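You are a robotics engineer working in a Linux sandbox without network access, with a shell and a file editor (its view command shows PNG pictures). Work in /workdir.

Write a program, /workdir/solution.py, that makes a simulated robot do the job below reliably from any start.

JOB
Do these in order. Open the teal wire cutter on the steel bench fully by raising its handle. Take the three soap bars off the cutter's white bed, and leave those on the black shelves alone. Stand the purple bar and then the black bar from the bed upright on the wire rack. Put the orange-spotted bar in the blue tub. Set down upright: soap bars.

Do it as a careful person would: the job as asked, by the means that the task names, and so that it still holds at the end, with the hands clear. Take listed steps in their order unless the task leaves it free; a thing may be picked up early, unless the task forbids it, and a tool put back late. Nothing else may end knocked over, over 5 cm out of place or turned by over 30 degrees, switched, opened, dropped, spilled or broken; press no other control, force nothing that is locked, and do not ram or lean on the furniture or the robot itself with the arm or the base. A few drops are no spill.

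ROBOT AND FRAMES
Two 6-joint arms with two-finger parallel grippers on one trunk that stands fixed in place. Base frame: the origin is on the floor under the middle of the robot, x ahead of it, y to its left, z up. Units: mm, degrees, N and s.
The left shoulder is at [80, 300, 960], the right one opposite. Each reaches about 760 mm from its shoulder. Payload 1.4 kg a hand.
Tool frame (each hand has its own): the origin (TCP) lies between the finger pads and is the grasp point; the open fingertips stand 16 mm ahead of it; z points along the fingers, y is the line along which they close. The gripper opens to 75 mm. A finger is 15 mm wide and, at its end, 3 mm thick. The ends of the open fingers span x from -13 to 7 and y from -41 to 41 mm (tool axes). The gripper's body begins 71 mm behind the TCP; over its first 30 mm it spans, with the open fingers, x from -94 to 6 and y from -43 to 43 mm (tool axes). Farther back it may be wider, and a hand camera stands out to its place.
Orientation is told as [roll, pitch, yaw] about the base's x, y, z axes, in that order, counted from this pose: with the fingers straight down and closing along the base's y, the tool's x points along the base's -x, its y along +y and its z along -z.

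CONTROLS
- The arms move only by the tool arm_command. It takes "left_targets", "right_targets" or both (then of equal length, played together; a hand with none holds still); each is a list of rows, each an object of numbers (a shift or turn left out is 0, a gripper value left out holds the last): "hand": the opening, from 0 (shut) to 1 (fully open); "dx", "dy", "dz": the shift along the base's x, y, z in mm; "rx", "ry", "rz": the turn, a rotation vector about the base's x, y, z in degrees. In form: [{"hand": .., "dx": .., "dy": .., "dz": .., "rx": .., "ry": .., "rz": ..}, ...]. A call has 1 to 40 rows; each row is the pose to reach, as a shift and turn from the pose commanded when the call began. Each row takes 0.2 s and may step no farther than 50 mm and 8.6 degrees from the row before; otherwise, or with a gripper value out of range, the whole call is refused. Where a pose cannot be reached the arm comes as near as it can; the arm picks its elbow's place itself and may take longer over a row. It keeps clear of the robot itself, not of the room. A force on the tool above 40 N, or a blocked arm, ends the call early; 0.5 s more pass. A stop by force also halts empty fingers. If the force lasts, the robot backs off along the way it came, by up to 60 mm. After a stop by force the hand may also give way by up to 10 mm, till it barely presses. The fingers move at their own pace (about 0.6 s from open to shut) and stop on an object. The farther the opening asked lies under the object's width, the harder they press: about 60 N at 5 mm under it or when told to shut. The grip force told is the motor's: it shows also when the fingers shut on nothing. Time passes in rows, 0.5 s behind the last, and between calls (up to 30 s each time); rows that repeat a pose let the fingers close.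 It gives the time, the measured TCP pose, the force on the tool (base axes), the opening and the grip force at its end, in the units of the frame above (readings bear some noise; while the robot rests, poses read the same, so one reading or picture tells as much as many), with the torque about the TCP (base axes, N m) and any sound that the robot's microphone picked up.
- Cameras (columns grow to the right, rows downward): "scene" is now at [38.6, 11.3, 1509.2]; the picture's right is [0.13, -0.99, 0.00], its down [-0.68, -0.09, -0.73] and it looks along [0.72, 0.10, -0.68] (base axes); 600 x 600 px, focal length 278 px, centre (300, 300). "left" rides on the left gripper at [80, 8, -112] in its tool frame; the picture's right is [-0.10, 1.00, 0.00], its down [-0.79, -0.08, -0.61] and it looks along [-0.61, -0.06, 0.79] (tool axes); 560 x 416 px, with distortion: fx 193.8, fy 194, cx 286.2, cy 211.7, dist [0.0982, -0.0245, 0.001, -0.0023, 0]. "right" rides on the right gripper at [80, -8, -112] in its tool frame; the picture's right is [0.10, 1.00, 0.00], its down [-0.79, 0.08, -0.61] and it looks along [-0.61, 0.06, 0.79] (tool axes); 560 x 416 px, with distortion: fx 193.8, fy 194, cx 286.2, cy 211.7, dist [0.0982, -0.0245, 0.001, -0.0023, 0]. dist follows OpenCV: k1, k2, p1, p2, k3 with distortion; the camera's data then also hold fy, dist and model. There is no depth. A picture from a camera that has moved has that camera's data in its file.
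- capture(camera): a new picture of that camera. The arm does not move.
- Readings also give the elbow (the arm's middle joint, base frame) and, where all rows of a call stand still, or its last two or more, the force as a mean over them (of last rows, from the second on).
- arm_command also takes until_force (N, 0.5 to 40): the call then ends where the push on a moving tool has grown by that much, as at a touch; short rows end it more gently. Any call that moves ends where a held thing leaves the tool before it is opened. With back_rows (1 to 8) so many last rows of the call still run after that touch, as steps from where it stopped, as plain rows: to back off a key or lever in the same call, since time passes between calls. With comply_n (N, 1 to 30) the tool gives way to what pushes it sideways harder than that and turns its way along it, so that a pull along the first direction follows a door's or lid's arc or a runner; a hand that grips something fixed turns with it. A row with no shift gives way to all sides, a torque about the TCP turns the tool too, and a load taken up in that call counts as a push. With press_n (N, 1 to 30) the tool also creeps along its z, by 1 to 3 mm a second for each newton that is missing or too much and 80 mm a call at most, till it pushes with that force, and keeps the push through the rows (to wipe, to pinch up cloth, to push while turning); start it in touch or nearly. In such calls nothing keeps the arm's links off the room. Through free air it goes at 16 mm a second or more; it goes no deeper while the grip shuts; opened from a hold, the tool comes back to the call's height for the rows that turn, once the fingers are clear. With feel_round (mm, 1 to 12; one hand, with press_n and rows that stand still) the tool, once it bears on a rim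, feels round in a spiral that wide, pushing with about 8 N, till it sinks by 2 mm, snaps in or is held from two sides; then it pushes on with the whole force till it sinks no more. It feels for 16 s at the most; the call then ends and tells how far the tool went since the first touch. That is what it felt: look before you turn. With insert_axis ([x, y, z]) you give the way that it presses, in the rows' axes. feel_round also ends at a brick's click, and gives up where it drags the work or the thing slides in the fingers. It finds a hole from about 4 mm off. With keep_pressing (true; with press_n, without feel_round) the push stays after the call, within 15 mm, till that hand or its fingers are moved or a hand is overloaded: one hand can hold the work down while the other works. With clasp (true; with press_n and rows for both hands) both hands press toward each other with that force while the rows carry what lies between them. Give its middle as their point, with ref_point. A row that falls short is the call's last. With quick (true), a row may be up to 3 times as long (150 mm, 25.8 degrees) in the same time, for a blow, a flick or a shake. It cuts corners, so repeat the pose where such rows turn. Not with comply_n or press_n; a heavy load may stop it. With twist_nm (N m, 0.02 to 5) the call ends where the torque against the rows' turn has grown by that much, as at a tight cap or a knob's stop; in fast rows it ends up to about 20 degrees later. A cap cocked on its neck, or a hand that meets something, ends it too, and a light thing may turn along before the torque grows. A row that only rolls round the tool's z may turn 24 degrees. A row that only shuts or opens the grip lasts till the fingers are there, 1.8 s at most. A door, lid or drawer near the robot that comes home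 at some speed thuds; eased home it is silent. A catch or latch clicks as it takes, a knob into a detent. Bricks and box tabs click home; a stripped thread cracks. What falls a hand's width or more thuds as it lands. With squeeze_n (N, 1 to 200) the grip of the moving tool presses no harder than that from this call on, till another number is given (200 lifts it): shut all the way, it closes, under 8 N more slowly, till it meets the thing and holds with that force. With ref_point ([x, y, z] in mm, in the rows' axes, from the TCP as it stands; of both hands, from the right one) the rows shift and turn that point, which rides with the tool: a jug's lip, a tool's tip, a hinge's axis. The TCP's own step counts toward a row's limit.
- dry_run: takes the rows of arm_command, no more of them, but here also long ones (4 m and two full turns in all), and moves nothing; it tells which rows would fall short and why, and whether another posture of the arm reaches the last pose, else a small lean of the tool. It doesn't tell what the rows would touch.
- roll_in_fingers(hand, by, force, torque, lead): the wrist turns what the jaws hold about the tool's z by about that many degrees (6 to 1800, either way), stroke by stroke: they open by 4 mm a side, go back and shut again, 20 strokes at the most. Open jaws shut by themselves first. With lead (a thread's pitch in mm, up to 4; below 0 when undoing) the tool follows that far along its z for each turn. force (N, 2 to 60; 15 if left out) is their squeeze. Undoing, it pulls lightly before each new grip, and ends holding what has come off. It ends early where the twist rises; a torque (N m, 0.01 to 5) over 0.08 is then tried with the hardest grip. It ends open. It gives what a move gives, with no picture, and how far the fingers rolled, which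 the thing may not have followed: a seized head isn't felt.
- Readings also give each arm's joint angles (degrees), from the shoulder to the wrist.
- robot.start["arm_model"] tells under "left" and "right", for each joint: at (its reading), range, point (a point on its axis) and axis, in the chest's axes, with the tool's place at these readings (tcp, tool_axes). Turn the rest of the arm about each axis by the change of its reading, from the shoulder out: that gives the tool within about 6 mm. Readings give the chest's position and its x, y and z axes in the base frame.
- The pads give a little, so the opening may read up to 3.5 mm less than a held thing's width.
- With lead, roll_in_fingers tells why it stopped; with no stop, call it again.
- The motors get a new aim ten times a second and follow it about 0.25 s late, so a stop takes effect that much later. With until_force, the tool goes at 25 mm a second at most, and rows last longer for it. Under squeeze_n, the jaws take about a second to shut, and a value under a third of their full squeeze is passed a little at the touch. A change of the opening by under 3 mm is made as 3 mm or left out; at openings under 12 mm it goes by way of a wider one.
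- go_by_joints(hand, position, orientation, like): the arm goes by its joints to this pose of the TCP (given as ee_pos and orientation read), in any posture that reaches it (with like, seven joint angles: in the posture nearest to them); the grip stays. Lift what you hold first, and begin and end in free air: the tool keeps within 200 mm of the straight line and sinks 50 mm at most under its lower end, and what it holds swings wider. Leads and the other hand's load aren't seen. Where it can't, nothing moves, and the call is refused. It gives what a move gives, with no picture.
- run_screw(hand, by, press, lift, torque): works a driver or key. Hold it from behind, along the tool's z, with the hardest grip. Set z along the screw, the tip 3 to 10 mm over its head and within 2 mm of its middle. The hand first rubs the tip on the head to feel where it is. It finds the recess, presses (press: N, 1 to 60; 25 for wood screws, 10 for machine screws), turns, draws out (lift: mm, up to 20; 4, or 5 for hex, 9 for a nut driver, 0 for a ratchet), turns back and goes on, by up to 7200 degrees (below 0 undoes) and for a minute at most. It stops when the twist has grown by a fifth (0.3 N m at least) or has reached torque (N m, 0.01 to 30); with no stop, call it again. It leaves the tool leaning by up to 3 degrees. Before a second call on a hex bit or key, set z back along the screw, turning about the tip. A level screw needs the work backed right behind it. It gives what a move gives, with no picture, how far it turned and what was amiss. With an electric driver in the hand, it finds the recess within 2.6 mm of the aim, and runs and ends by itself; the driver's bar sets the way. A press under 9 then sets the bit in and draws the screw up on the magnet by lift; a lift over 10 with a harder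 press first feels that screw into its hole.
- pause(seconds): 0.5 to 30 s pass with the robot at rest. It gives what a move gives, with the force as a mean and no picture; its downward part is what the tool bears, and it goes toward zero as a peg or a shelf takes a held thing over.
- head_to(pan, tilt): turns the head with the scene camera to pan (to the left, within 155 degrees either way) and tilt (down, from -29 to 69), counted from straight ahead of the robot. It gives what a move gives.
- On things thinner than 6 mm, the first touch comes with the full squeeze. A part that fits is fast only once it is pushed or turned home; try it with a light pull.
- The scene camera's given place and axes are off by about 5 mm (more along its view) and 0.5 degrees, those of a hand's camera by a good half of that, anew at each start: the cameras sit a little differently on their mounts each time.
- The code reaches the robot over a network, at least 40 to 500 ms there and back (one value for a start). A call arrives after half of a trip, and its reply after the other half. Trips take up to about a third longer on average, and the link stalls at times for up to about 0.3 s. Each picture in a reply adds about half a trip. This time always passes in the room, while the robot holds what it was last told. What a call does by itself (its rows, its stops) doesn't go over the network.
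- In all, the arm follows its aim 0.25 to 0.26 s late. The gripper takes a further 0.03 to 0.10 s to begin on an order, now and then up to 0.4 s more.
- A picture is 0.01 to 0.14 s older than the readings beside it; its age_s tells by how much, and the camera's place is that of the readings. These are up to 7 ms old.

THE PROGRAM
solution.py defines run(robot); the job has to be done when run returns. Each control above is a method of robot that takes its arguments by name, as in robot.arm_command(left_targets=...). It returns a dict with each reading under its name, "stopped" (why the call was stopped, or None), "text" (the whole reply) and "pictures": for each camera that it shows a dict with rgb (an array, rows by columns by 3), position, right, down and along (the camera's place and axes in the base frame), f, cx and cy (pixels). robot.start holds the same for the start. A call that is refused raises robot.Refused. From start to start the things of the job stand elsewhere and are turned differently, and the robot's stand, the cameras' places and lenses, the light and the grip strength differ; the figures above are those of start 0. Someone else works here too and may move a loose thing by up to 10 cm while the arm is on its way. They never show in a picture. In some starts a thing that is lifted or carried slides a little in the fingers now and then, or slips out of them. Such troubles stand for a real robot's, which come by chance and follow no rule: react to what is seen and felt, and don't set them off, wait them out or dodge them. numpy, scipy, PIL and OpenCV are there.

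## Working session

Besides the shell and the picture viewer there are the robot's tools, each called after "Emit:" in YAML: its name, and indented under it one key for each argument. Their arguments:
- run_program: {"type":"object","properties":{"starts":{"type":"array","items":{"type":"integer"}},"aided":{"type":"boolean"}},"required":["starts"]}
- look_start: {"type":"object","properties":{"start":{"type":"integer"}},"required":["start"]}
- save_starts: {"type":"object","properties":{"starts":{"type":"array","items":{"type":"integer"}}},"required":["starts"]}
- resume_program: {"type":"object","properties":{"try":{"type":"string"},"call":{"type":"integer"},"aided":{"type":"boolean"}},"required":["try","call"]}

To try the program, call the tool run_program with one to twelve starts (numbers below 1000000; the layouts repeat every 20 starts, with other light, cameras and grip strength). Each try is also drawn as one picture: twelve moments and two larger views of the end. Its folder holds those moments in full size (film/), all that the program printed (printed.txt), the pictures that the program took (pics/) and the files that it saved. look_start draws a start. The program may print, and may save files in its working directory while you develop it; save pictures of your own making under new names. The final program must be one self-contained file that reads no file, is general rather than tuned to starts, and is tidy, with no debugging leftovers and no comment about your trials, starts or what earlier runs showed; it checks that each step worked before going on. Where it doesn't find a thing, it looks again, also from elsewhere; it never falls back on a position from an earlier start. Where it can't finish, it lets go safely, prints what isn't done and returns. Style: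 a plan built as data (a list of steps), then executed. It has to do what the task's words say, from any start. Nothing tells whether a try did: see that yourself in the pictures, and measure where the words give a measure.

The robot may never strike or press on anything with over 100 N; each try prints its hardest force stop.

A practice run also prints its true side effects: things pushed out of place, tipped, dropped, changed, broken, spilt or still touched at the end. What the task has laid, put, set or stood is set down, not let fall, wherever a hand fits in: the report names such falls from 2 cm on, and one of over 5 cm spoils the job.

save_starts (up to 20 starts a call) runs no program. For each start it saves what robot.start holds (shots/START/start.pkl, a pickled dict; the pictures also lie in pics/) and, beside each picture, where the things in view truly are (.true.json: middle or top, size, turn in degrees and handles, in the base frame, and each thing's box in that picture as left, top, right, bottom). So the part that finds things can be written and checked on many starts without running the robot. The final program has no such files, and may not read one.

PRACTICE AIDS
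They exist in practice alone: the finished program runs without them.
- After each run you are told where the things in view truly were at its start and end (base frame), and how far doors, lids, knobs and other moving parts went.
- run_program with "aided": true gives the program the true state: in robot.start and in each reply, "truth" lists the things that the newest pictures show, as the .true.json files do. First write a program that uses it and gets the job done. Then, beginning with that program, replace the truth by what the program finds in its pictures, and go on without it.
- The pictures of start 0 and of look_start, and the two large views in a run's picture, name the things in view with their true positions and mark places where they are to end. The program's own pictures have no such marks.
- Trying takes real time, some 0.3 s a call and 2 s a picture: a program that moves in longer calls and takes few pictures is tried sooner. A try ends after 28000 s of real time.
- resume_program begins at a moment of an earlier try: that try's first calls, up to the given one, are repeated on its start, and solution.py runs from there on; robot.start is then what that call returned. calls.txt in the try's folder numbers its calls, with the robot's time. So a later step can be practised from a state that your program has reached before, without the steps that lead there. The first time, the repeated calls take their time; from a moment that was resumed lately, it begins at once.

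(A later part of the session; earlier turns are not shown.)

```bash
cd /workdir && cat src/a_geom.py src/c_arm.py
```

```text
"""Open the soap cutter, stand two of its bars on the rack and the third in the tub.

Lengths are in mm, angles in degrees, and poses are 4 x 4 matrices in the base frame.
"""
import contextlib
import copy
import itertools
import math
from collections import Counter, namedtuple
from functools import partial

import cv2
import numpy as np
from scipy.spatial.transform import Rotation

HANDS = ("left", "right")
COLOURS, PLACES = ("purple", "black", "orange"), ("tub", "rack")
UP = np.array([0.0, 0.0, 1.0])


class Trouble(Exception):
    """A step did not go as planned."""


# ---------------------------------------------------------------- poses and boxes

def frame(at=(0, 0, 0), axes=None):
    at = np.asarray(at, float)
    axes = np.eye(3) if axes is None else np.asarray(axes, float)
    pose = np.zeros(np.broadcast_shapes(at.shape[:-1], axes.shape[:-2]) + (4, 4))
    pose[..., :3, :3], pose[..., :3, 3], pose[..., 3, 3] = axes, at, 1
    return pose


def turn(vector):
    """The pose that turns by a rotation vector."""
    vector = np.radians(np.array(vector, float))
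    axes = Rotation.from_rotvec(vector.reshape(-1, 3)).as_matrix()
    return frame(axes=axes.reshape(vector.shape[:-1] + (3, 3)))


def about(axis, angle):
    return turn(np.multiply.outer(angle, np.eye(3)["xyz".index(axis)]))


def turn_between(a, b):
    """The rotation vector, in base axes, that takes pose a's axes to pose b's."""
    return np.degrees(Rotation.from_matrix(b[..., :3, :3] @ np.swapaxes(a[..., :3, :3], -1, -2)).as_rotvec())


def origin(pose):
    return pose[..., :3, 3]


def apply(pose, points):
    points = np.asarray(points, float)
    if points.ndim == 1:
        return pose[..., :3, :3] @ points + origin(pose)
    return points @ np.swapaxes(pose[..., :3, :3], -1, -2) + origin(pose)[..., None, :]


def shifted(pose, by):
    return frame(by) @ pose


def heading(pose):
    return np.degrees(np.arctan2(pose[..., 1, 0], pose[..., 0, 0]))


def norm(vectors):
    return np.linalg.norm(vectors, axis=-1)


def distance(a, b):
    return norm(origin(a) - origin(b))


def grid(*axes):
    return np.stack(np.meshgrid(*axes, indexing="ij"), -1).reshape(-1, len(axes)).astype(float)


def span(reach, step):
    """Evenly spaced values from -reach to reach, with 0 among them."""
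    return np.arange(-(reach // step), reach // step + 0.5) * step


FINGERS_DOWN = frame(axes=np.diag([-1.0, 1.0, -1.0]))


def tool_pose(at, yaw, tilt, spin=0):
    """A tool that leans forward by tilt from straight down, then spins about its fingers."""
    return frame(at) @ about("z", yaw) @ about("y", -np.asarray(tilt, float)) @ FINGERS_DOWN @ about("z", spin)


Box = namedtuple("Box", "pose half kind")
CORNERS = grid((-1, 1), (-1, 1), (-1, 1))


def box(pose, low, high, kind):
    low, high = np.array(low, float), np.array(high, float)
    return Box(pose @ frame((low + high) / 2), np.abs(high - low) / 2, kind)


def stack(boxes):
    return np.array([b.pose for b in boxes]), np.array([b.half for b in boxes])


def gap(boxes, points):
    """Each point's distance to the nearest box."""
    flat = points.reshape(-1, 3).astype(np.float32)
    nearest = np.full(len(flat), np.inf, np.float32)
    for b in boxes:
        local = (flat - origin(b.pose).astype(np.float32)) @ b.pose[:3, :3].astype(np.float32)
        beyond = np.maximum(np.abs(local) - b.half.astype(np.float32), 0)
        nearest = np.minimum(nearest, np.einsum("ij,ij->i", beyond, beyond))
    return np.sqrt(nearest).reshape(points.shape[:-1])


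def cast(boxes, eye, rays):
    """The box that each ray meets first (-1 for none), and how far away."""
    first, depth = np.full(len(rays), -1), np.full(len(rays), np.inf)
    for n, b in enumerate(boxes):
        start = (eye - origin(b.pose)) @ b.pose[:3, :3]
        way = (rays @ b.pose[:3, :3]).T + 1e-12
        a, c = ((-b.half - start)[:, None] / way, (b.half - start)[:, None] / way)
        enter, leave = np.minimum(a, c).max(0), np.maximum(a, c).min(0)
        hit = (enter <= leave) & (enter > 0) & (enter < depth)
        first[hit], depth[hit] = n, enter[hit]
    return first, depth


def hidden(boxes, eye, points):
    lengths = norm(points - eye)
    return cast(boxes, eye, (points - eye) / lengths[:, None])[1] < lengths - 5


# ---------------------------------------------------------------- shapes of the things

BENCH_TOP = 890.0
BENCH_FRONT = -335.0                     # from the cutter's hinge
BED_TOP, HINGE_HEIGHT = 33.0, 41.0
HANDLE = np.array([-244.4, 0.0, 68.2])   # from the hinge, with the cutter shut
BED_MIDDLE, BED_HALF = np.array([-74.5, 0.0, BED_TOP]), np.array([55.5, 181.0])
ARCH = [(0, 10), (0, 80), (-12, 122), (-45, 155), (-90, 166), (-135, 155), (-168, 122), (-180, 80), (-180, 10)]
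BAR_HALF = np.array([31.5, 14.0, 41.0])
RACK_HALF, RACK_TOP, RACK_WIRES = np.array([125.0, 55.0]), 22.0, 7
TUB_HALF, TUB_RIM, TUB_FLOOR, TUB_SLANT = 75.0, 80.0, 4.0, 4.0


def hinge(cutter, angle):
    return cutter @ frame((0, 0, HINGE_HEIGHT)) @ about("y", angle)


def cutter_boxes(cutter, angle):
    """The cutter, from the point of the bench under the middle of its hinge."""
    lid = hinge(cutter, angle)
    parts = [
        box(cutter, (-138, -175, 7), (-113, 175, 22), "teal"),
        box(cutter, (-130, -181, 23), (-19, 181, BED_TOP), "white"),
        box(cutter, (-138, -181, 23), (-130, 181, 63.5), "white"),
        box(lid, (-12, -187, -12), (12, 187, 12), "teal"),
        box(lid, (-192, -182, -12), (-168, 182, 12), "teal"),
        box(lid, HANDLE - (7, 174, 7), HANDLE + (7, 174, 7), "handle"),
        box(lid, (-220, -148, 12), (-170, 158, 26), "pegs"),
        box(lid, (-186, -142, -22), (-174, 153, -12), "wires"),
        box(lid, (-174, -138, -20), (-12, 149, -13), "wires"),
    ]
    for side in (-1, 1):
        parts += [
            box(cutter, (-258, side * 162.5, 6), (10, side * 187.5, 22), "teal"),
            box(cutter, (-265, side * 162.5, 4), (-258, side * 187.5, 22), "foot"),
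            box(cutter, (-186, side * 167, 22), (-174, side * 183, 27), "foot"),
            box(lid, (-238, side * 161, 61.7), (-190, side * 174, 74.7), "teal"),
        ]
        for (x0, z0), (x1, z1) in zip(ARCH, ARCH[1:]):
            piece = lid @ frame((x0, side * 167, z0)) @ about("y", -math.degrees(math.atan2(z1 - z0, x1 - x0)))
            parts.append(box(piece, (0, -11, -11), (math.hypot(x1 - x0, z1 - z0), 11, 11), "arch"))
    return parts


def tub_boxes(tub):
    rims = [tub @ about("z", a) @ frame((TUB_HALF, 0, TUB_RIM)) @ about("y", TUB_SLANT) for a in (0, 90, 180, 270)]
    inner = TUB_HALF - 7
    return ([box(rim, (-4, -inner, -TUB_RIM), (0, inner, 0), "tub") for rim in rims]
            + [box(tub, (-inner, -inner, 0), (inner, inner, TUB_FLOOR), "floor")])


def rack_box(rack):
    return box(rack, (*-RACK_HALF, 0), (*RACK_HALF, RACK_TOP), "rack")


STANCES = {"upright": np.eye(4), "flat": about("x", -90) @ about("y", 90), "on edge": about("y", 90)}


def bar_pose(x, y, support, yaw, stance="upright"):
    """A bar at rest. Its x runs along its width and its z to its top, which points to yaw where it lies."""
    lie = STANCES[stance]
    height = np.abs(lie[2, :3]) @ BAR_HALF
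    return frame(np.stack(np.broadcast_arrays(x, y, support + height), -1)) @ about("z", yaw) @ lie


def bar_foot(bar):
    return origin(bar)[..., 2] - np.abs(bar[..., 2, :3]) @ BAR_HALF


def is_upright(bar):
    return bar[2, 2] > 0.9


# ---------------------------------------------------------------- the arms

FULL_OPENING = 75.0
OUT_OF_REACH = "out of reach"
FINGER_BALLS = np.array([(-3, 2, 13, 5), (-12, 2, 6, 6), (-2, 3, 0, 6), (-20, 3, -4, 8), (-4, 6, -14, 9),
                         (-30, 5, -18, 10), (-8, 10, -30, 13), (-42, 8, -36, 14), (-10, 13, -55, 15),
                         (-44, 13, -57, 15)], float)
HAND_BALLS = np.array([(x, y, -86, 17) for x in (-79, -44, -9) for y in (-28, 0, 28)]
                      + [(-44, 0, -115, 33), (-44, 0, -145, 33), (-75, 0, -166, 38),
                         (80, 0, -112, 19), (45, 0, -115, 8), (15, 0, -118, 8)], float)
JOINT_FRICTION = np.array([0.2, 0.68, 0.62, 0.58, 0.38, 0.3])   # how far each joint trails its command
JOINT_GIVE = np.array([1.1, 1.1, 6.0]) / 1000                   # how far a bar bends them, per mm of lever
RIGID_JOINT = 2                                                 # is read, but never moves
STRAIGHTEST_ELBOW = 5.0
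SLIDE_ROOM = 15.0                                               # kept free under a carried bar
FOLDED = (-15, 92, 80, 0, 0)
BAR_BALLS = grid(np.linspace(-1, 1, 4), (-1, 1), np.linspace(-1, 1, 5)) * (BAR_HALF - 2)


class Arm:
    """Kinematics and bulk of one arm. A posture is (yaw, shoulder, elbow, pitch, swing, spin) in degrees."""

    def __init__(self, model, chest):
        point, axis = np.array(model["point"]) + chest, np.array(model["axis"])
        tool = frame(np.array(model["tcp"]) + chest, np.array(model["tool_axes"]).T)
        fingers = tool[:3, 2]
        wrist = point[6] + fingers * ((point[5] - point[6]) @ fingers)
        self.base = np.array([point[0, 0], point[0, 1], point[1, 2]])
        self.side = np.sign(self.base[1])
        self.lead = norm(point[1] - self.base)
        self.upper, self.fore = norm(point[3] - point[1]), norm(point[4] - point[3])
        self.link = norm(wrist - point[4])
        self.wrist = apply(np.linalg.inv(tool), wrist)
        self.signs = np.sign([axis[0, 2], 1, 1, 1, axis[5] @ tool[:3, 0], axis[6] @ fingers])
        self.zeros = np.delete(model["at"], RIGID_JOINT) - self.signs * self.solve(tool)[0]
        ends = np.array([self.posture(angles) for angles in np.transpose(model["range"])])
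        self.limits = ends.min(0), ends.max(0)
        self.offsets = np.zeros(6)   # what the joints truly stand at, beyond their readings

    @property
    def low(self):
        return self.limits[0] + self.offsets

    @property
    def high(self):
        return self.limits[1] + self.offsets

    def posture(self, angles):
        """The posture that the seven joint readings stand for."""
        return (np.delete(angles, RIGID_JOINT) - self.zeros) * self.signs

    def angles(self, posture):
        return np.insert(posture * self.signs + self.zeros, RIGID_JOINT, 0)

    def solve(self, tool):
        """The posture for a tool pose, and the length of arm to spare."""
        wrist = apply(tool, self.wrist) - self.base
        yaw = np.arctan2(wrist[..., 1], wrist[..., 0])
        out = np.stack([np.cos(yaw), np.sin(yaw), 0 * yaw], -1)
        x, z = tool[..., :3, 0], tool[..., :3, 2]
        pitch = (np.arctan2((z * out).sum(-1), z[..., 2]) + 1) % (2 * np.pi) - 1
        link = out * np.sin(pitch)[..., None] + UP * np.cos(pitch)[..., None]
        far = norm(wrist[..., :2]) - self.lead - self.link * np.sin(pitch)
        high = wrist[..., 2] - self.link * np.cos(pitch)
        length = np.hypot(far, high)
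        elbow = np.arccos(np.clip((length ** 2 - self.upper ** 2 - self.fore ** 2) / (2 * self.upper * self.fore), -1, 1))
        shoulder = np.arctan2(far, high) - np.arctan2(self.fore * np.sin(elbow), self.upper + self.fore * np.cos(elbow))
        pin = np.cross(np.cross(UP, out), link)
        swing = np.arctan2((np.cross(link, z) * pin).sum(-1), (link * z).sum(-1))
        spin = np.arctan2((np.cross(pin, x) * z).sum(-1), (pin * x).sum(-1))
        posture = np.stack([yaw, shoulder, elbow, pitch - shoulder - elbow, swing, spin], -1)
        return np.degrees(posture), self.upper + self.fore - length

    def margin(self, tool):
        """How far a pose is from being out of reach, in degrees of a joint or mm of length."""
        posture, spare = self.solve(tool)
        joints = np.minimum(posture - self.low, self.high - posture)
        return np.minimum(np.minimum(joints.min(-1), spare), 70 - np.abs(posture[..., 4]))

    def joints(self, posture):
        """Shoulder, elbow, wrist pitch joint and wrist centre."""
        q = np.radians(posture)
        out = np.stack([np.cos(q[..., 0]), np.sin(q[..., 0]), 0 * q[..., 0]], -1)
        points = [self.base + self.lead * out]
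        for length, lean in zip((self.upper, self.fore, self.link), np.moveaxis(np.cumsum(q[..., 1:4], -1), -1, 0)):
            points.append(points[-1] + length * (out * np.sin(lean)[..., None] + UP * np.cos(lean)[..., None]))
        return points

    def forward(self, posture):
        q = np.moveaxis(np.asarray(posture, float), -1, 0)
        axes = about("z", q[0]) @ about("y", q[1] + q[2] + q[3]) @ about("x", q[4]) @ about("z", q[5])
        return frame(self.joints(posture)[3]) @ axes @ frame(-self.wrist)

    def bent(self, tool, offsets):
        """Where a tool pose goes when these angles are added to the joints."""
        posture = self.solve(tool)[0]
        return self.forward(posture + offsets) @ np.linalg.inv(self.forward(posture)) @ tool

    def balls(self, tool, opening):
        """Centres and radii of balls that fill the arm and its hand."""
        finger = FINGER_BALLS + (0, opening / 2, 0, 0)
        hand = np.vstack([finger, finger * (1, -1, 1, 1), HAND_BALLS])
        shoulder, elbow, pitch, wrist = self.joints(self.solve(tool)[0])
        links = [(wrist, 36), ((wrist + pitch) / 2, 40)]
        links += [(pitch + (elbow - pitch) * t, 42) for t in np.linspace(0, 1, 7)]
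        links += [(elbow + (shoulder - elbow) * t, 50) for t in np.linspace(0, 1, 6)]
        centres = np.concatenate([apply(tool, hand[:, :3]), np.stack([c for c, _ in links], -2)], -2)
        return centres, np.r_[hand[:, 3], [r for _, r in links]]

    def clearance(self, tool, boxes, opening=FULL_OPENING, held=None):
        """The least gap between the arm, with a bar held at this pose in the tool, and the boxes."""
        centres, radii = self.balls(tool, opening)
        least = (gap([b for b in boxes if b.kind != "brink"], centres) - radii).min(-1)
        if held is not None:
            for drop in (0, SLIDE_ROOM):
                least = np.minimum(least, gap(boxes, apply(tool @ held, BAR_BALLS) - drop * UP).min(-1) - 2)
        return least

    def rest(self):
        """Folded and turned outward, out of the scene camera's way."""
        return self.forward(np.array([self.side * 80.0, *FOLDED]))

    def fold(self, tool):
        """Tool poses that draw the hand in before they turn the arm to its rest."""
        posture = self.solve(tool)[0]
        return self.sweep(np.array([posture, [posture[0], *FOLDED], self.solve(self.rest())[0]]))

    def sweep(self, postures):
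        """Tool poses along straight lines in joint space."""
        legs = [np.linspace(a, b, 2 + int(np.abs(b - a).max() / 2))[1:] for a, b in zip(postures, postures[1:])]
        return self.forward(np.concatenate([postures[:1]] + legs))

    def route(self, start, goal, boxes, opening=FULL_OPENING, held=None):
        """Tool poses from start to goal that keep well clear of the boxes, and low with a bar; or None."""
        ends = np.array([start, goal])
        at_ends, best, least = self.clearance(ends, boxes, opening, held), None, np.inf
        for line in self.detours(ends, partial(self.clearance, boxes=boxes, opening=opening, held=held)):
            way = self.sweep(np.array(line))
            price = norm(np.diff(line, axis=0)).sum() / 10 + (held is not None) * origin(way)[:, 2].max() / 6
            if price < least:
                room, from_ends = self.clearance(way, boxes, opening, held), norm(origin(way)[:, None] - origin(ends))
                needed, wanted = (np.minimum(most, (at_ends - 3 + rise * from_ends).min(1)) for most, rise in ((5, 0.1), (36, 0.35)))
                price += (wanted - room).max(initial=0) ** 2 / (8 if held is None else 25)
                if price < least and (room >= needed).all():
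                    best, least = np.concatenate([way[:-1], goal[None]]), price
        return best

    def detours(self, ends, clearance):
        """Chains of postures between two tool poses: the direct one, and some by way of free places."""
        a, b = np.clip(self.solve(ends)[0], self.low + 1, self.high - 1)
        random = np.random.default_rng(0)
        spread = random.normal(size=(700, 6)) * (12, 22, 22, 22, 12, 8) * random.uniform(0.1, 1.3, (700, 1))
        vias = np.clip(a + (b - a) * random.uniform(0, 1, (700, 1)) + spread, self.low + 4, self.high - 4)
        vias = vias[self.margin(self.forward(vias)) > 3]
        vias = vias[np.argsort(norm(vias - a) + norm(vias - b))]
        room = clearance(self.forward(vias))
        folded = [[end[0], *FOLDED] for end in (a, b)]
        lines = [[a, b], [a, folded[0], b], [a, folded[1], b], [a, *folded, b]]
        for free in (vias[room > 34], vias[room > 12]):
            lines += [[a, via, b] for via in [*free[:20], *free[20::8]]]
            lines += [[a, one, two, b] for one, two in zip(*(free[np.argsort(norm(free - end))][:20] for end in (a, b)))]
        return lines


def straight(*poses):
    """Tool poses along straight lines through the given ones."""
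    way = [poses[0][None]]
    for a, b in zip(poses, poses[1:]):
        vector = turn_between(a, b)
        t = np.linspace(0, 1, 2 + int(max(norm(origin(b) - origin(a)) / 8, norm(vector) / 3)))[1:, None]
        way.append(frame(origin(a) + t * (origin(b) - origin(a))) @ turn(t * vector) @ frame(axes=a[:3, :3]))
    return np.concatenate(way)


Hold = namedtuple("Hold", "hand colour pose width borne")   # a bar in the fingers, with its pose in the tool


class Body:
    """The robot and its latest readings. A hand's aim is where it should be; what is sent leads that a little."""

    def __init__(self, robot):
        self.robot, self.reading = robot, robot.start
        chest = np.array(robot.start["chest position"], float)
        self.arms = {hand: Arm(robot.start["arm_model"][hand], chest) for hand in HANDS}
        self.drag = {hand: np.zeros(6) for hand in HANDS}
        self.hold = None
        self.aim = {hand: self.pose(hand) for hand in HANDS}
        self.sent = dict(self.aim)

    def read_pose(self, hand):
        axes = Rotation.from_euler("xyz", self.reading[hand + "_orientation"], degrees=True).as_matrix()
        return frame(self.reading[hand + "_ee_pos"], axes) @ FINGERS_DOWN

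    def pose(self, hand):
        return self.arms[hand].bent(self.read_pose(hand), self.arms[hand].offsets)

    def calibrate(self, hand, offsets):
        """Take the joints to stand at these offsets from their readings."""
        before = self.pose(hand)
        self.arms[hand].offsets = offsets
        self.aim[hand] = self.pose(hand) @ np.linalg.inv(before) @ self.aim[hand]

    def lag(self, hand):
        return origin(self.pose(hand)) - origin(self.aim[hand])

    def opening(self, hand):
        return self.reading[hand + "_grip_width"]

    def holds(self, hand):
        return self.hold is not None and self.hold.hand == hand

    def lead(self, hand, poses):
        """What to command for the hand to follow these poses, given the joints' friction and a bar's weight."""
        arm = self.arms[hand]
        tools = np.concatenate([self.aim[hand][None], poses])
        postures = arm.solve(tools)[0]
        for n, step in enumerate(np.diff(postures, axis=0), 1):
            self.drag[hand] = np.clip(self.drag[hand] + np.clip(step / 0.3, -1, 1), -1, 1)
            postures[n] += JOINT_FRICTION * self.drag[hand]
        if self.holds(hand) and not self.hold.borne:
            levers = np.stack([norm((origin(tools) - joint)[:, :2]) for joint in arm.joints(postures)[:3]], -1)
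            postures[:, 1:4] -= JOINT_GIVE * levers
        postures = np.clip(postures[1:], arm.low + 1, arm.high - 1) - arm.offsets
        postures[:, 2] = np.maximum(postures[:, 2], STRAIGHTEST_ELBOW)
        return arm.forward(postures)

    def send(self, hand, poses, opening=None, **options):
        """Play poses as rows of one call. Returns why it was cut short, or None."""
        commands, sent = self.lead(hand, poses), self.sent[hand]
        steps = np.hstack([origin(commands) - origin(sent), turn_between(sent, commands)])
        strides = np.diff(steps, axis=0, prepend=0)
        splits = np.ceil(np.maximum(norm(strides[:, :3]) / 49, norm(strides[:, 3:]) / 8.4) + 1e-6).astype(int)
        steps = np.cumsum(np.repeat(strides / splits[:, None], splits, axis=0), axis=0)
        rows = [dict(zip(("dx", "dy", "dz", "rx", "ry", "rz"), step.tolist())) for step in steps]
        if opening is not None:
            rows = [dict(row, hand=float(opening / FULL_OPENING)) for row in rows]
        self.reading = self.robot.arm_command(**{hand + "_targets": rows}, **options)
        short = any(key.startswith(hand + " hand out of reach") for key in self.reading)
        cut = self.reading["stopped"] or (OUT_OF_REACH if short else None)
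        self.aim[hand], self.sent[hand] = (self.pose(hand), self.read_pose(hand)) if cut else (poses[-1], commands[-1])
        if self.arms[hand].posture(self.reading[hand + "_joint angles"])[2] < -2:
            self.mend_elbow(hand)
        return cut

    def mend_elbow(self, hand):
        """An elbow that has gone past straight keeps the arm from drawing in. Bend it back, with the hand staying put."""
        arm = self.arms[hand]
        posture = arm.solve(self.read_pose(hand))[0]
        posture += max(14 - posture[2], 0) * np.array([0, -0.5, 1, -0.5, 0, 0])
        tool = arm.forward(posture)
        orientation = Rotation.from_matrix((tool @ FINGERS_DOWN)[:3, :3]).as_euler("xyz", degrees=True)
        self.reading = self.robot.go_by_joints(hand=hand, position=origin(tool).tolist(), orientation=orientation.tolist(),
                                               like=arm.angles(posture).tolist())
        self.aim[hand], self.sent[hand] = arm.bent(tool, arm.offsets), tool

    def follow(self, hand, way, pace, **options):
        """Go along a way at up to pace mm a row, easing in and out."""
        way = np.concatenate([self.aim[hand][None], way[1:]])
        turns = turn_between(way[:-1], way[1:])
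        effort = np.maximum(norm(np.diff(origin(way), axis=0)) / pace, norm(turns) / min(7, 0.3 * pace))
        marks = np.r_[0, np.cumsum(effort + 1e-6)]
        count = math.ceil(marks[-1] + 1.5)
        ramp = np.minimum(np.minimum(np.arange(count) + 1, count - np.arange(count)) / 2, 1)
        at = np.interp(np.cumsum(ramp) / ramp.sum() * marks[-1], marks, np.arange(len(way)))
        leg = np.minimum(at.astype(int), len(way) - 2)
        t = (at - leg)[:, None]
        poses = (frame(origin(way[leg]) * (1 - t) + origin(way[leg + 1]) * t) @ turn(t * turns[leg])
                 @ frame(axes=way[leg, :3, :3]))
        for part in np.array_split(poses, math.ceil(count / 20)):
            cut = self.send(hand, part, **options)
            if cut:
                return cut
        return None

    def line(self, hand, *poses, pace=12, **options):
        return self.follow(hand, straight(self.aim[hand], *poses), pace, **options)

    def grip(self, hand, opening, **options):
        self.reading = self.robot.arm_command(**{hand + "_targets": [{"hand": float(opening / FULL_OPENING)}] * 2}, **options)

    def trim(self, hand, share=0.7):
        """In free air: take a share of the gap between aim and reading as a lasting offset."""
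        lag, twist = share * self.lag(hand), turn(share * turn_between(self.aim[hand], self.pose(hand)))
        for poses in (self.aim, self.sent):
            poses[hand] = frame(origin(poses[hand]) + lag) @ twist @ frame(axes=poses[hand][:3, :3])
```

```bash
cd /workdir && cat src/d_plan.py src/e_eyes.py
```

```text
# ---------------------------------------------------------------- what is known of the bench

class Site:
    """Where a bar rests: how high it is lifted from there and how it is then drawn clear."""

    def __init__(self, name, lift, shun=(0, 0, 0), draw=(0, 0, 0), stand_off=80):
        self.name, self.stand_off = name, stand_off
        self.lift = UP * lift + shun
        self.clear = UP * lift + draw

    def exit(self, tool):
        return [tool, shifted(tool, self.lift), shifted(tool, self.clear)]

    def entry(self, tool, share=1.0):
        return tool @ frame((0, 0, -share * self.stand_off))


SITES = {"rack": Site("rack", 62), "bench": Site("bench", 55), "tub": Site("tub", 120, stand_off=100)}


class Bench:
    """The poses of the things, as last seen."""

    def __init__(self):
        self.cutter = self.angle = None
        self.places, self.bars = {}, {}
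        self.crumbs = None   # in the tub's frame

    def things(self, without=None):
        boxes = cutter_boxes(self.cutter, self.angle)
        for name, pose in self.places.items():
            boxes += tub_boxes(pose) if name == "tub" else [rack_box(pose)]
        return boxes + [Box(bar, BAR_HALF, colour) for colour, bar in self.bars.items() if colour != without]

    def extent(self):
        """The lowest and highest corner of the work area, in the cutter's frame."""
        poses, halves = stack([b for b in self.things() if b.kind != "arch"])
        corners = apply(np.linalg.inv(self.cutter) @ poses, CORNERS * halves[:, None]).reshape(-1, 3)
        return corners.min(0), corners.max(0)

    def obstacles(self, without=None):
        """The things, the bench, and the space beside and behind the work area, where other things stand."""
        low, high = self.extent()
        return self.things(without) + [
            box(self.cutter, (BENCH_FRONT, -1500, -40), (900, 1500, 0), "bench"),
            box(self.cutter, (BENCH_FRONT - 400, -1500, -40), (BENCH_FRONT - 35, 1500, 600), "brink"),
            box(self.cutter, (BENCH_FRONT + 40, low[1] - 130, 0), (900, -1500, 250), "clutter"),
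            box(self.cutter, (BENCH_FRONT + 40, high[1] + 130, 0), (900, 1500, 250), "clutter"),
            box(self.cutter, (high[0] + 40, -1500, 0), (900, 1500, 140), "clutter")]

    def support(self, points):
        """The name and the height of what lies under each point."""
        names = np.full(points.shape[:-1], "bench")
        heights = np.zeros(points.shape[:-1])
        tops = [("bed", self.cutter @ frame(BED_MIDDLE), BED_HALF, BED_TOP),
                ("rack", self.places.get("rack"), RACK_HALF, RACK_TOP), ("tub", self.places.get("tub"), TUB_HALF, TUB_FLOOR)]
        for name, pose, half, height in tops:
            if pose is not None:
                over = (np.abs(apply(np.linalg.inv(pose), points)[..., :2]) < half).all(-1)
                names, heights = np.where(over, name, names), np.where(over, height, heights)
        return names, heights + BENCH_TOP

    def site(self, bar):
        name = str(self.support(origin(bar))[0])
        if name != "bed":
            return SITES[name]
        ahead = self.cutter[:3, 0]
        front, back = np.percentile(apply(np.linalg.inv(self.cutter) @ bar, CORNERS * BAR_HALF)[:, 0], (0, 100))
        return Site("bed", 58, ahead * np.clip(-124 - front, -22, 3), ahead * (-153 - back))

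    def with_bar(self, colour, bar):
        other = copy.copy(self)
        other.bars = dict(self.bars, **{colour: bar})
        return other

    def spots(self, place, colour):
        """Upright poses for a bar on the rack or in the tub, and a price for each."""
        others = [b for b in self.things(colour) if b.kind not in ("rack", "floor")]
        if place == "rack":
            along, skew, yaw = grid(span(80, 20), (-55, -45, -30, -15, 0, 15, 30, 45, 55), (90, 270)).T
            spots = self.places[place] @ bar_pose(along, 0, RACK_TOP, yaw + skew)
            room = gap(others, apply(spots, BAR_BALLS)).min(1)
            prices = (np.abs(skew) / 32) ** 3 + np.maximum(np.abs(along) - 60, 0) / 10 + np.maximum(60 - room, 0) ** 2 / 150
            return spots[room > 16], prices[room > 16]
        x, y, yaw = grid(span(30, 10), span(30, 10), np.arange(0, 360, 15)).T
        spots = self.places[place] @ bar_pose(x, y, TUB_FLOOR, yaw)
        room = gap(others, apply(spots, BAR_BALLS)).min(1)
        prices = np.maximum(28 - room, 0) / 4
        for crumb in self.crumbs:
            beyond = np.abs(apply(np.linalg.inv(spots), apply(self.places[place], crumb))[:, :2]) - BAR_HALF[:2]
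            prices += np.clip(1 - norm(np.maximum(beyond, 0)) / 22, 0, 1) ** 2 * 25
        best = np.argsort(np.where(room > 16, prices, np.inf))[:min(160, np.sum(room > 16))]
        return spots[best], prices[best]

    def rests(self, colour):
        """Poses on the open bench where a bar can be put down to take it anew, and a price for each."""
        low, high = self.extent()
        x, y, yaw = grid(np.arange(BENCH_FRONT + 55, -60, 45), np.arange(low[1], high[1], 60), np.arange(0, 360, 30)).T
        rests = self.cutter @ bar_pose(x, y, 0, yaw)
        room = gap(self.things(colour), apply(rests, BAR_BALLS)).min(1)
        return rests[room > 25], (np.maximum(BENCH_FRONT + 110 - x, 0) / 25)[room > 25]


# ---------------------------------------------------------------- planning grasps and set-downs

def grasp_set():
    """Tool poses in a bar's frame, the bar's size between the fingers, and a price for each."""
    grasps = []
    for yaw, tilt in itertools.product((0, 90, 180, 270), range(-175, 181, 5)):
        tool = tool_pose((0, 0, 0), yaw, tilt)
        from_top = np.sign(round(-tool[2, 2], 3))
        if yaw % 180 == 0:
            for height in (0, 10, 20) if tilt > 55 else (0, 10):
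                at = UP * height * from_top - 3 * tool[:3, 2]
                grasps.append((shifted(tool, at), 2 * BAR_HALF[1], abs(tilt - 55) / 25 + height / 5))
        elif tilt % 10 == 0:
            at = UP * 8 * from_top - np.array([0, 9 * np.sign(round(tool[1, 2], 3)), 0])
            grasps.append((shifted(tool, at), 2 * BAR_HALF[0], 8.0))
    return [np.array(column) for column in zip(*grasps)]


GRASPS, GRASP_WIDTHS, GRASP_PRICES = grasp_set()
RELEASE_GAP = 24.0
REGRASP_PRICE = 14
Move = namedtuple("Move", "price hand grasp site spot")


def visit_prices(arm, site, bars, boxes, picking, chosen=True):
    """What it costs to pick or to place each bar pose with each grasp; inf where it cannot be done."""
    tools = bars[:, None] @ GRASPS[None]
    price = np.full(tools.shape[:2], np.inf)
    spots, grasps = np.nonzero((tools[..., 2, 2] < -0.25) & chosen)
    tools = tools[spots, grasps]
    stations = site.exit(tools) + ([site.entry(tools), site.entry(tools, 0.5)] if picking else [shifted(tools, site.lift / 3)])
    margin = np.min([arm.margin(station) for station in stations], 0)
    openings = np.minimum(GRASP_WIDTHS[grasps] + (FULL_OPENING if picking else RELEASE_GAP), FULL_OPENING)
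    room = np.where(margin > 3, 99.0, 0)
    for station, opening in itertools.product(stations, np.unique(openings)):
        keep = (room > 0.5) & (openings == opening)
        room[keep] = np.minimum(room[keep], arm.clearance(station[keep], boxes, opening))
    keep = room > 0.5
    price[spots[keep], grasps[keep]] = (np.maximum(0, 1 - margin[keep] / 20) ** 2 * 6
                                        + np.maximum(0, 1 - room[keep] / 25) ** 2 * 10)
    return price


def cheapest(hand, site, spots, total, count=6):
    order = np.argsort(total, axis=None)[:count]
    return [Move(total[s, g], hand, g, site, spots[s])
            for s, g in zip(*np.unravel_index(order, total.shape)) if np.isfinite(total[s, g])]


def picking_prices(arms, bench, colour, hold=None):
    """For each hand, what each grasp of a bar costs. Of a bar that is held already, only that grasp is to be had."""
    if hold:
        tool = np.linalg.inv(hold.pose)
        nearest = np.argmin(norm(turn_between(tool, GRASPS)) + distance(tool, GRASPS))
        return {hand: np.where((np.arange(len(GRASPS)) == nearest) & (hand == hold.hand), 0, np.inf) for hand in arms}
    bar, boxes = bench.bars[colour], bench.obstacles(colour)
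    return {hand: visit_prices(arm, bench.site(bar), bar[None], boxes, True)[0] + GRASP_PRICES for hand, arm in arms.items()}


def placing_prices(arms, bench, colour, place):
    spots, prices = bench.spots(place, colour)
    boxes = bench.obstacles(colour)
    return spots, {hand: visit_prices(arm, SITES[place], spots, boxes, False) + prices[:, None] for hand, arm in arms.items()}


def leave_room(arms, bench, colour, place, follower, spots, there):
    """Keep a few spots that lie apart, each dearer by what the following bar would then cost."""
    extra, tried = np.full(len(spots), np.inf), []
    for hand in arms:
        least = (there[hand] + GRASP_PRICES).min(1)
        for n in np.argsort(least)[:np.isfinite(least).sum()]:
            if all(hand != other or norm(origin(spots[n]) - origin(spots[k])) > 10 for other, k in tried):
                tried.append((hand, n))
    for n in {n for _, n in tried}:
        later = bench.with_bar(colour, spots[n])
        here, after = picking_prices(arms, later, follower), placing_prices(arms, later, follower, place)[1]
        extra[n] = min((after[hand] + np.minimum(here[hand], GRASP_PRICES + REGRASP_PRICE)).min(initial=60) for hand in arms)
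    return {hand: there[hand] + (extra - extra.min(initial=60))[:, None] for hand in arms}


def plan_moves(arms, bench, colour, place, follower=None, hold=None):
    """Ways to move a bar next, the best first: to its place, or to a rest from where another grasp gets it on."""
    boxes, goal = bench.obstacles(colour), SITES[place]
    here = picking_prices(arms, bench, colour, hold)
    spots, there = placing_prices(arms, bench, colour, place)
    if follower in bench.bars:
        there = leave_room(arms, bench, colour, place, follower, spots, there)
    moves = [move for hand in arms for move in cheapest(hand, goal, spots, there[hand] + here[hand])]
    if len(spots) and min((move.price for move in moves), default=np.inf) > REGRASP_PRICE:
        rests, rest_prices = bench.rests(colour)
        at_rest = {hand: visit_prices(arm, SITES["bench"], rests, boxes, True) for hand, arm in arms.items()}
        onward = {hand: there[hand].min(0) for hand in arms}
        for _ in range(2):
            from_rest = np.min([(at_rest[hand] + GRASP_PRICES + onward[hand]).min(1) for hand in arms], 0)
            via = {hand: at_rest[hand] + (from_rest + rest_prices + REGRASP_PRICE)[:, None] for hand in arms}
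            onward = {hand: np.minimum(onward[hand], via[hand].min(0)) for hand in arms}
        moves += [move for hand in arms for move in cheapest(hand, SITES["bench"], rests, via[hand] + here[hand])]
    return sorted(moves, key=lambda move: move.price)


HANDLE_OPENING, HANDLE_RELEASE, PUSHING_OPENING = 50.0, 30.0, 11.0
HandleGrip = namedtuple("HandleGrip", "hand side yaw tilt spin depth end")


def handle_pose(cutter, grip, angle, back=0):
    """The tool pose that holds the handle with the cutter open by this angle, or stands back from there."""
    at = apply(hinge(cutter, angle), HANDLE + np.multiply.outer(grip.side, (0, 1, 0))[..., None, :])[..., 0, :]
    return tool_pose(at, heading(cutter) + grip.yaw, grip.tilt, grip.spin) @ frame(np.multiply.outer(grip.depth - back, UP))


def plan_handle(arms, bench, depth, opening, spare):
    """The grip on the handle that lets a hand take it farthest, with its lower finger clear of the pegs, or None."""
    def around(angle):
        return [b for b in cutter_boxes(bench.cutter, angle) if b.kind != "handle"]

    options = grid(span(120, 20), span(30, 10), range(65, 101, 5), (90, -90), (depth,))
    ends = np.arange(min(round(bench.angle) + 3, 84), 84.5)
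    best = []
    for hand, arm in arms.items():
        grips = HandleGrip(hand, *options.T, None)
        start, stand_off = (handle_pose(bench.cutter, grips, bench.angle, back) for back in (0, 70))
        margin = np.minimum(arm.margin(start), arm.margin(stand_off))
        within = [np.minimum(*(arm.margin(handle_pose(bench.cutter, grips, end, back)) for back in (0, 60))) for end in ends]
        reach = np.cumprod(np.array(within) > spare, 0).sum(0)
        room = arm.clearance(start, around(bench.angle), opening)
        over_pegs = np.zeros(len(options))
        for n in np.unique(reach[reach > 0]):
            last = handle_pose(bench.cutter, grips, ends[n - 1])[reach == n]
            over_pegs[reach == n] = arm.clearance(last, around(ends[n - 1]), min(opening, HANDLE_RELEASE))
        score = (2 * reach + np.minimum(margin, 20) / 4 + np.minimum(room, 15) / 2 + np.minimum(over_pegs, 6)
                 - np.abs(grips.yaw) / 8 - np.abs(grips.side) / 80)
        score[(margin < 3) | (room < 4) | (reach == 0)] = -np.inf
        n = score.argmax()
        best.append((score[n], HandleGrip(hand, *options[n], ends[reach[n] - 1])))
    score, grip = max(best, key=lambda option: option[0])
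    return grip if np.isfinite(score) else None


def hand_camera(hand):
    """The pose of a hand's camera in its tool frame; its x is the picture's right and its z the line of sight."""
    side = 1 if hand == "left" else -1
    right, down = np.array([-0.098 * side, 0.9952, 0]), np.array([-0.7864, -0.0775 * side, -0.6124])
    return frame((80, 8 * side, -112), np.array([right, down, np.cross(right, down)]).T)


def vantage(arms, bench, points, away, facing=UP):
    """Hands and tool poses from which a hand's camera has the points in plain view, along an axis; the best first."""
    random = np.random.default_rng(1)
    boxes, found = bench.obstacles(), []
    screens = [b for b in bench.things() if not (b.kind in COLOURS and gap([b], points.mean(0)) < 20)]
    for hand, arm in arms.items():
        count = 20000
        around = points.mean(0) + random.uniform((-200, -150, 70), (120, 150, 320), (count, 3))
        tools = tool_pose(around, *random.uniform((-70, -10, -100), (70, 80, 100), (count, 3)).T)
        seen = apply(np.linalg.inv(tools @ hand_camera(hand)), points)
        slopes = seen[..., :2] / np.maximum(seen[..., 2:], 1)
        framed = ((np.abs(slopes[..., 0]) < 1.1) & (slopes[..., 1] > -0.9) & (slopes[..., 1] < -0.12)).all(1)
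        tools = tools[framed & (arm.margin(tools) > 10)]
        tools = tools[arm.clearance(tools, boxes) > 35][:250]
        for tool in tools:
            eye = origin(tool @ hand_camera(hand))
            length = norm(points - eye).mean()
            squareness = abs((eye - points.mean(0)) @ facing) / length
            found.append((3 * hidden(screens, eye, points).mean() + abs(length / away - 1) - squareness, hand, tool))
    return [(hand, tool) for _, hand, tool in sorted(found, key=lambda option: option[0])]


# ---------------------------------------------------------------- looking

SEARCH_RANGE = 280.0   # from how far a hand's camera looks for things
LEAST_WORTH = {"purple": 0.26, "black": 0.32, "orange": 0.37}


def alike(a, b, apart, turned):
    """Whether two poses of a box-like thing, either of which may be None, are much the same."""
    if a is None or b is None:
        return a is b
    return distance(a, b) < apart and np.abs(np.diag(a[:3, :3].T @ b[:3, :3])).min() > math.cos(math.radians(turned))


def facing_as(pose, before, step):
    """Among the poses that look the same, being turned about their z by steps, the closest to an earlier one."""
    if before is None:
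        return pose
    poses = pose @ about("z", np.arange(0, 360, step))
    return poses[norm(turn_between(before, poses)).argmin()]


class Eyes:
    """Keeps what is known of the bench up to date, and corrects the hands' poses by their own cameras."""

    def __init__(self, robot, body, bench):
        self.robot, self.body, self.bench = robot, body, bench
        self.head = robot.start["head pan, tilt"]
        self.mounting = np.eye(4)   # how the scene camera sits, against what is told of it
        self.last_seen = {}         # the point at which each bar was last seen or felt
        self.from_afar = {}         # the scene camera's matcher for each, and its sightings
        self.verdicts = {colour: [] for colour in COLOURS}   # the unexpected poses that it gave; each counts once
        self.doubted = set()
        self.first_view = self.hold_print = None

    def picture(self, camera):
        return View(self.robot.capture(camera=camera)["pictures"][camera])

    def turn_head(self, by):
        self.robot.head_to(pan=self.head[0] + by, tilt=self.head[1])

    def scene_view(self):
        body, view = self.body, self.picture("scene")
        view.pose = view.told @ self.mounting
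        for hand, arm in body.arms.items():
            view.hide_balls(*arm.balls(body.pose(hand), body.opening(hand)))
        if body.hold:
            view.hide_box(body.pose(body.hold.hand) @ body.hold.pose, BAR_HALF + 5)
        return view

    def hand_view(self, hand, landmarks=COLOURS, ignoring=None):
        """A hand's picture. Corrects the hand's pose by the cutter and the other landmarks in it."""
        body, view, tool = self.body, self.picture(hand), self.body.read_pose(hand)
        view.hide_gripper(tool, body.opening(hand))
        if body.holds(hand):
            view.hide_box(tool @ body.hold.pose, BAR_HALF + 3)
        fit = find_hand(view, body.arms[hand], tool, self.bench.things(ignoring), CUTTER_KINDS + landmarks)
        if fit and fit.length > 500 and fit.quality > 0.33:
            body.calibrate(hand, fit.values)
        view.pose = body.pose(hand) @ np.linalg.inv(tool) @ view.told
        return view

    def note_hold(self):
        hold = self.body.hold
        view, tool = self.picture(hold.hand), self.body.read_pose(hold.hand)
        view.hide_gripper(tool, hold.width)
        view.pose = self.body.pose(hold.hand) @ np.linalg.inv(tool) @ view.told
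        self.hold_print = HoldPrint(view, self.body.pose(hold.hand) @ hold.pose, self.bench.things())

    def has_slid(self, view):
        return self.hold_print.change(view) > 0.7

    # ---- from afar

    def survey(self, names=PLACES + COLOURS):
        view, hold = self.scene_view(), self.body.hold
        if not self.sight_cutter(view):
            return
        self.first_view = self.first_view or view
        if alike(view.told, self.first_view.told, 1, 0.15):
            over_bed = apply(self.bench.cutter, BED_MIDDLE + (CORNERS + UP) * (*BED_HALF + 10, BAR_HALF[2] + 3))
            view.news = np.maximum(view.change_from(self.first_view), view.mask([over_bed]))
        for name in names:
            if name in PLACES:
                self.sight_place(name, view)
            elif name in COLOURS and not (hold and hold.colour == name):
                self.sight_bar(name, view)
        if self.bench.angle < 65:   # the lid hides the backs of the bars, so they will be found afresh
            self.last_seen.clear()

    def sight_cutter(self, view):
        """Find the cutter and how far it is open. While it stands still, it fixes the scene camera's pose."""
        bench = self.bench
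        seen, angle = find_cutter(view, bench.cutter)
        if seen.worth > 0.42:
            if not alike(seen.pose, bench.cutter, 25, 4):
                bench.cutter = seen.pose
            bench.angle = angle
            self.mounting = np.linalg.inv(view.told) @ bench.cutter @ np.linalg.inv(seen.pose) @ view.pose
        view.pose = view.told @ self.mounting
        return bench.cutter is not None

    def sight_place(self, name, view):
        seen = self.place_in(name, view)
        if seen is not None:
            self.bench.places[name] = seen

    def place_in(self, name, view):
        """The pose at which a view shows the rack or the tub, or None."""
        find, least, symmetry = {"rack": (find_rack, 0.2, 180), "tub": (find_tub, 0.3, 90)}[name]
        seen = find(view, self.bench, view.f / SEARCH_RANGE if view.close else scale_at(view, origin(self.bench.cutter)))
        return facing_as(seen.pose, self.bench.places.get(name), symmetry) if seen.worth > least else None

    def has_moved(self, name):
        """Whether the rack or the tub is no longer where it was seen."""
        seen = self.place_in(name, self.scene_view())
        return seen is not None and not alike(seen, self.bench.places[name], 22, 12)

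    def sight_bar(self, colour, view):
        """Look for a bar. If it is not where it should be, it is doubted until a hand's camera has looked too."""
        bench, new, bar = self.bench, colour not in self.last_seen, self.bench.bars.get(colour)
        centre = self.last_seen.setdefault(colour, apply(bench.cutter, BED_MIDDLE))
        matcher = BarMatcher(view, colour, bench.things(colour), centre)
        if bar is not None and matcher.faces(bar[None])[0] < 0.4:
            return
        sightings = matcher.search(bench, centre, 220 if new else 400, as_cut=new)
        self.from_afar[colour] = matcher, sightings
        kept = UNSEEN if bar is None else matcher.trace(bar, (5, 5, 0.5, 4))
        verdict = sightings[0].pose if sightings[0].worth > LEAST_WORTH[colour] else None
        if kept.worth > max((1 if new else 0.88) * sightings[0].worth, LEAST_WORTH[colour]):
            self.note(colour, kept.pose)
        elif new:
            self.note(colour, verdict)
        elif not any(alike(verdict, earlier, 10, 20) for earlier in self.verdicts[colour]):
            self.verdicts[colour].append(verdict)
            self.doubted.add(colour)
            self.note(colour, verdict)

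    def note(self, colour, bar):
        if bar is None:
            self.bench.bars.pop(colour, None)
        else:
            self.bench.bars[colour], self.last_seen[colour] = bar, origin(bar)

    # ---- from close by

    def close_matcher(self, hand, colour, point):
        return BarMatcher(self.hand_view(hand, ignoring=colour), colour, self.bench.things(colour), point)

    def bar_ahead(self, hand, colour):
        """The exact pose of a bar that should be in front of a hand, or None."""
        bar = self.bench.bars[colour]
        matcher = self.close_matcher(hand, colour, origin(bar))
        seen = matcher.trace(bar, (11, 10, 2.5, 3 if is_upright(bar) else 6))
        sure = seen.worth > LEAST_WORTH[colour] + (0.07 if is_upright(bar) else 0)
        return shifted(seen.pose, UP * (bar_foot(bar) - bar_foot(seen.pose)) / 2) if sure else None

    def look_at(self, hand, name, point):
        """Look for a thing round a point that a hand's camera is aimed at. A bar's pose should suit both cameras."""
        if name in PLACES:
            return self.sight_place(name, self.hand_view(hand))
        close = self.close_matcher(hand, name, point)
        far, guesses = self.from_afar[name]
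        options = close.search(self.bench, point, 140) + [close.trace(guess.pose, (9, 9, 2, 8)) for guess in guesses]
        best = max(options, key=lambda option: option.worth + 0.8 * far.trace(option.pose, (7, 7, 1, 4)).worth)
        if best.worth > LEAST_WORTH[name] - 0.04:
            self.note(name, best.pose)

    def tell_ends(self, hand, colour):
        """Find out which end of a lying bar is its top."""
        bar = self.bench.bars[colour]
        matcher = self.close_matcher(hand, colour, origin(bar))
        self.note(colour, matcher.wavy_end_up(matcher.trace(bar, (7, 7, 2, 6)).pose))

    def tub_ahead(self, hand):
        """Correct a hand's and the tub's pose by the hand's camera. Returns the view."""
        view, tub = self.hand_view(hand, ("tub",)), self.bench.places["tub"]
        seen = trace_tub(view, self.bench, tub, scale_at(view, origin(tub)))
        if seen.worth > 0.35:
            self.bench.places["tub"] = seen.pose
        return view
```

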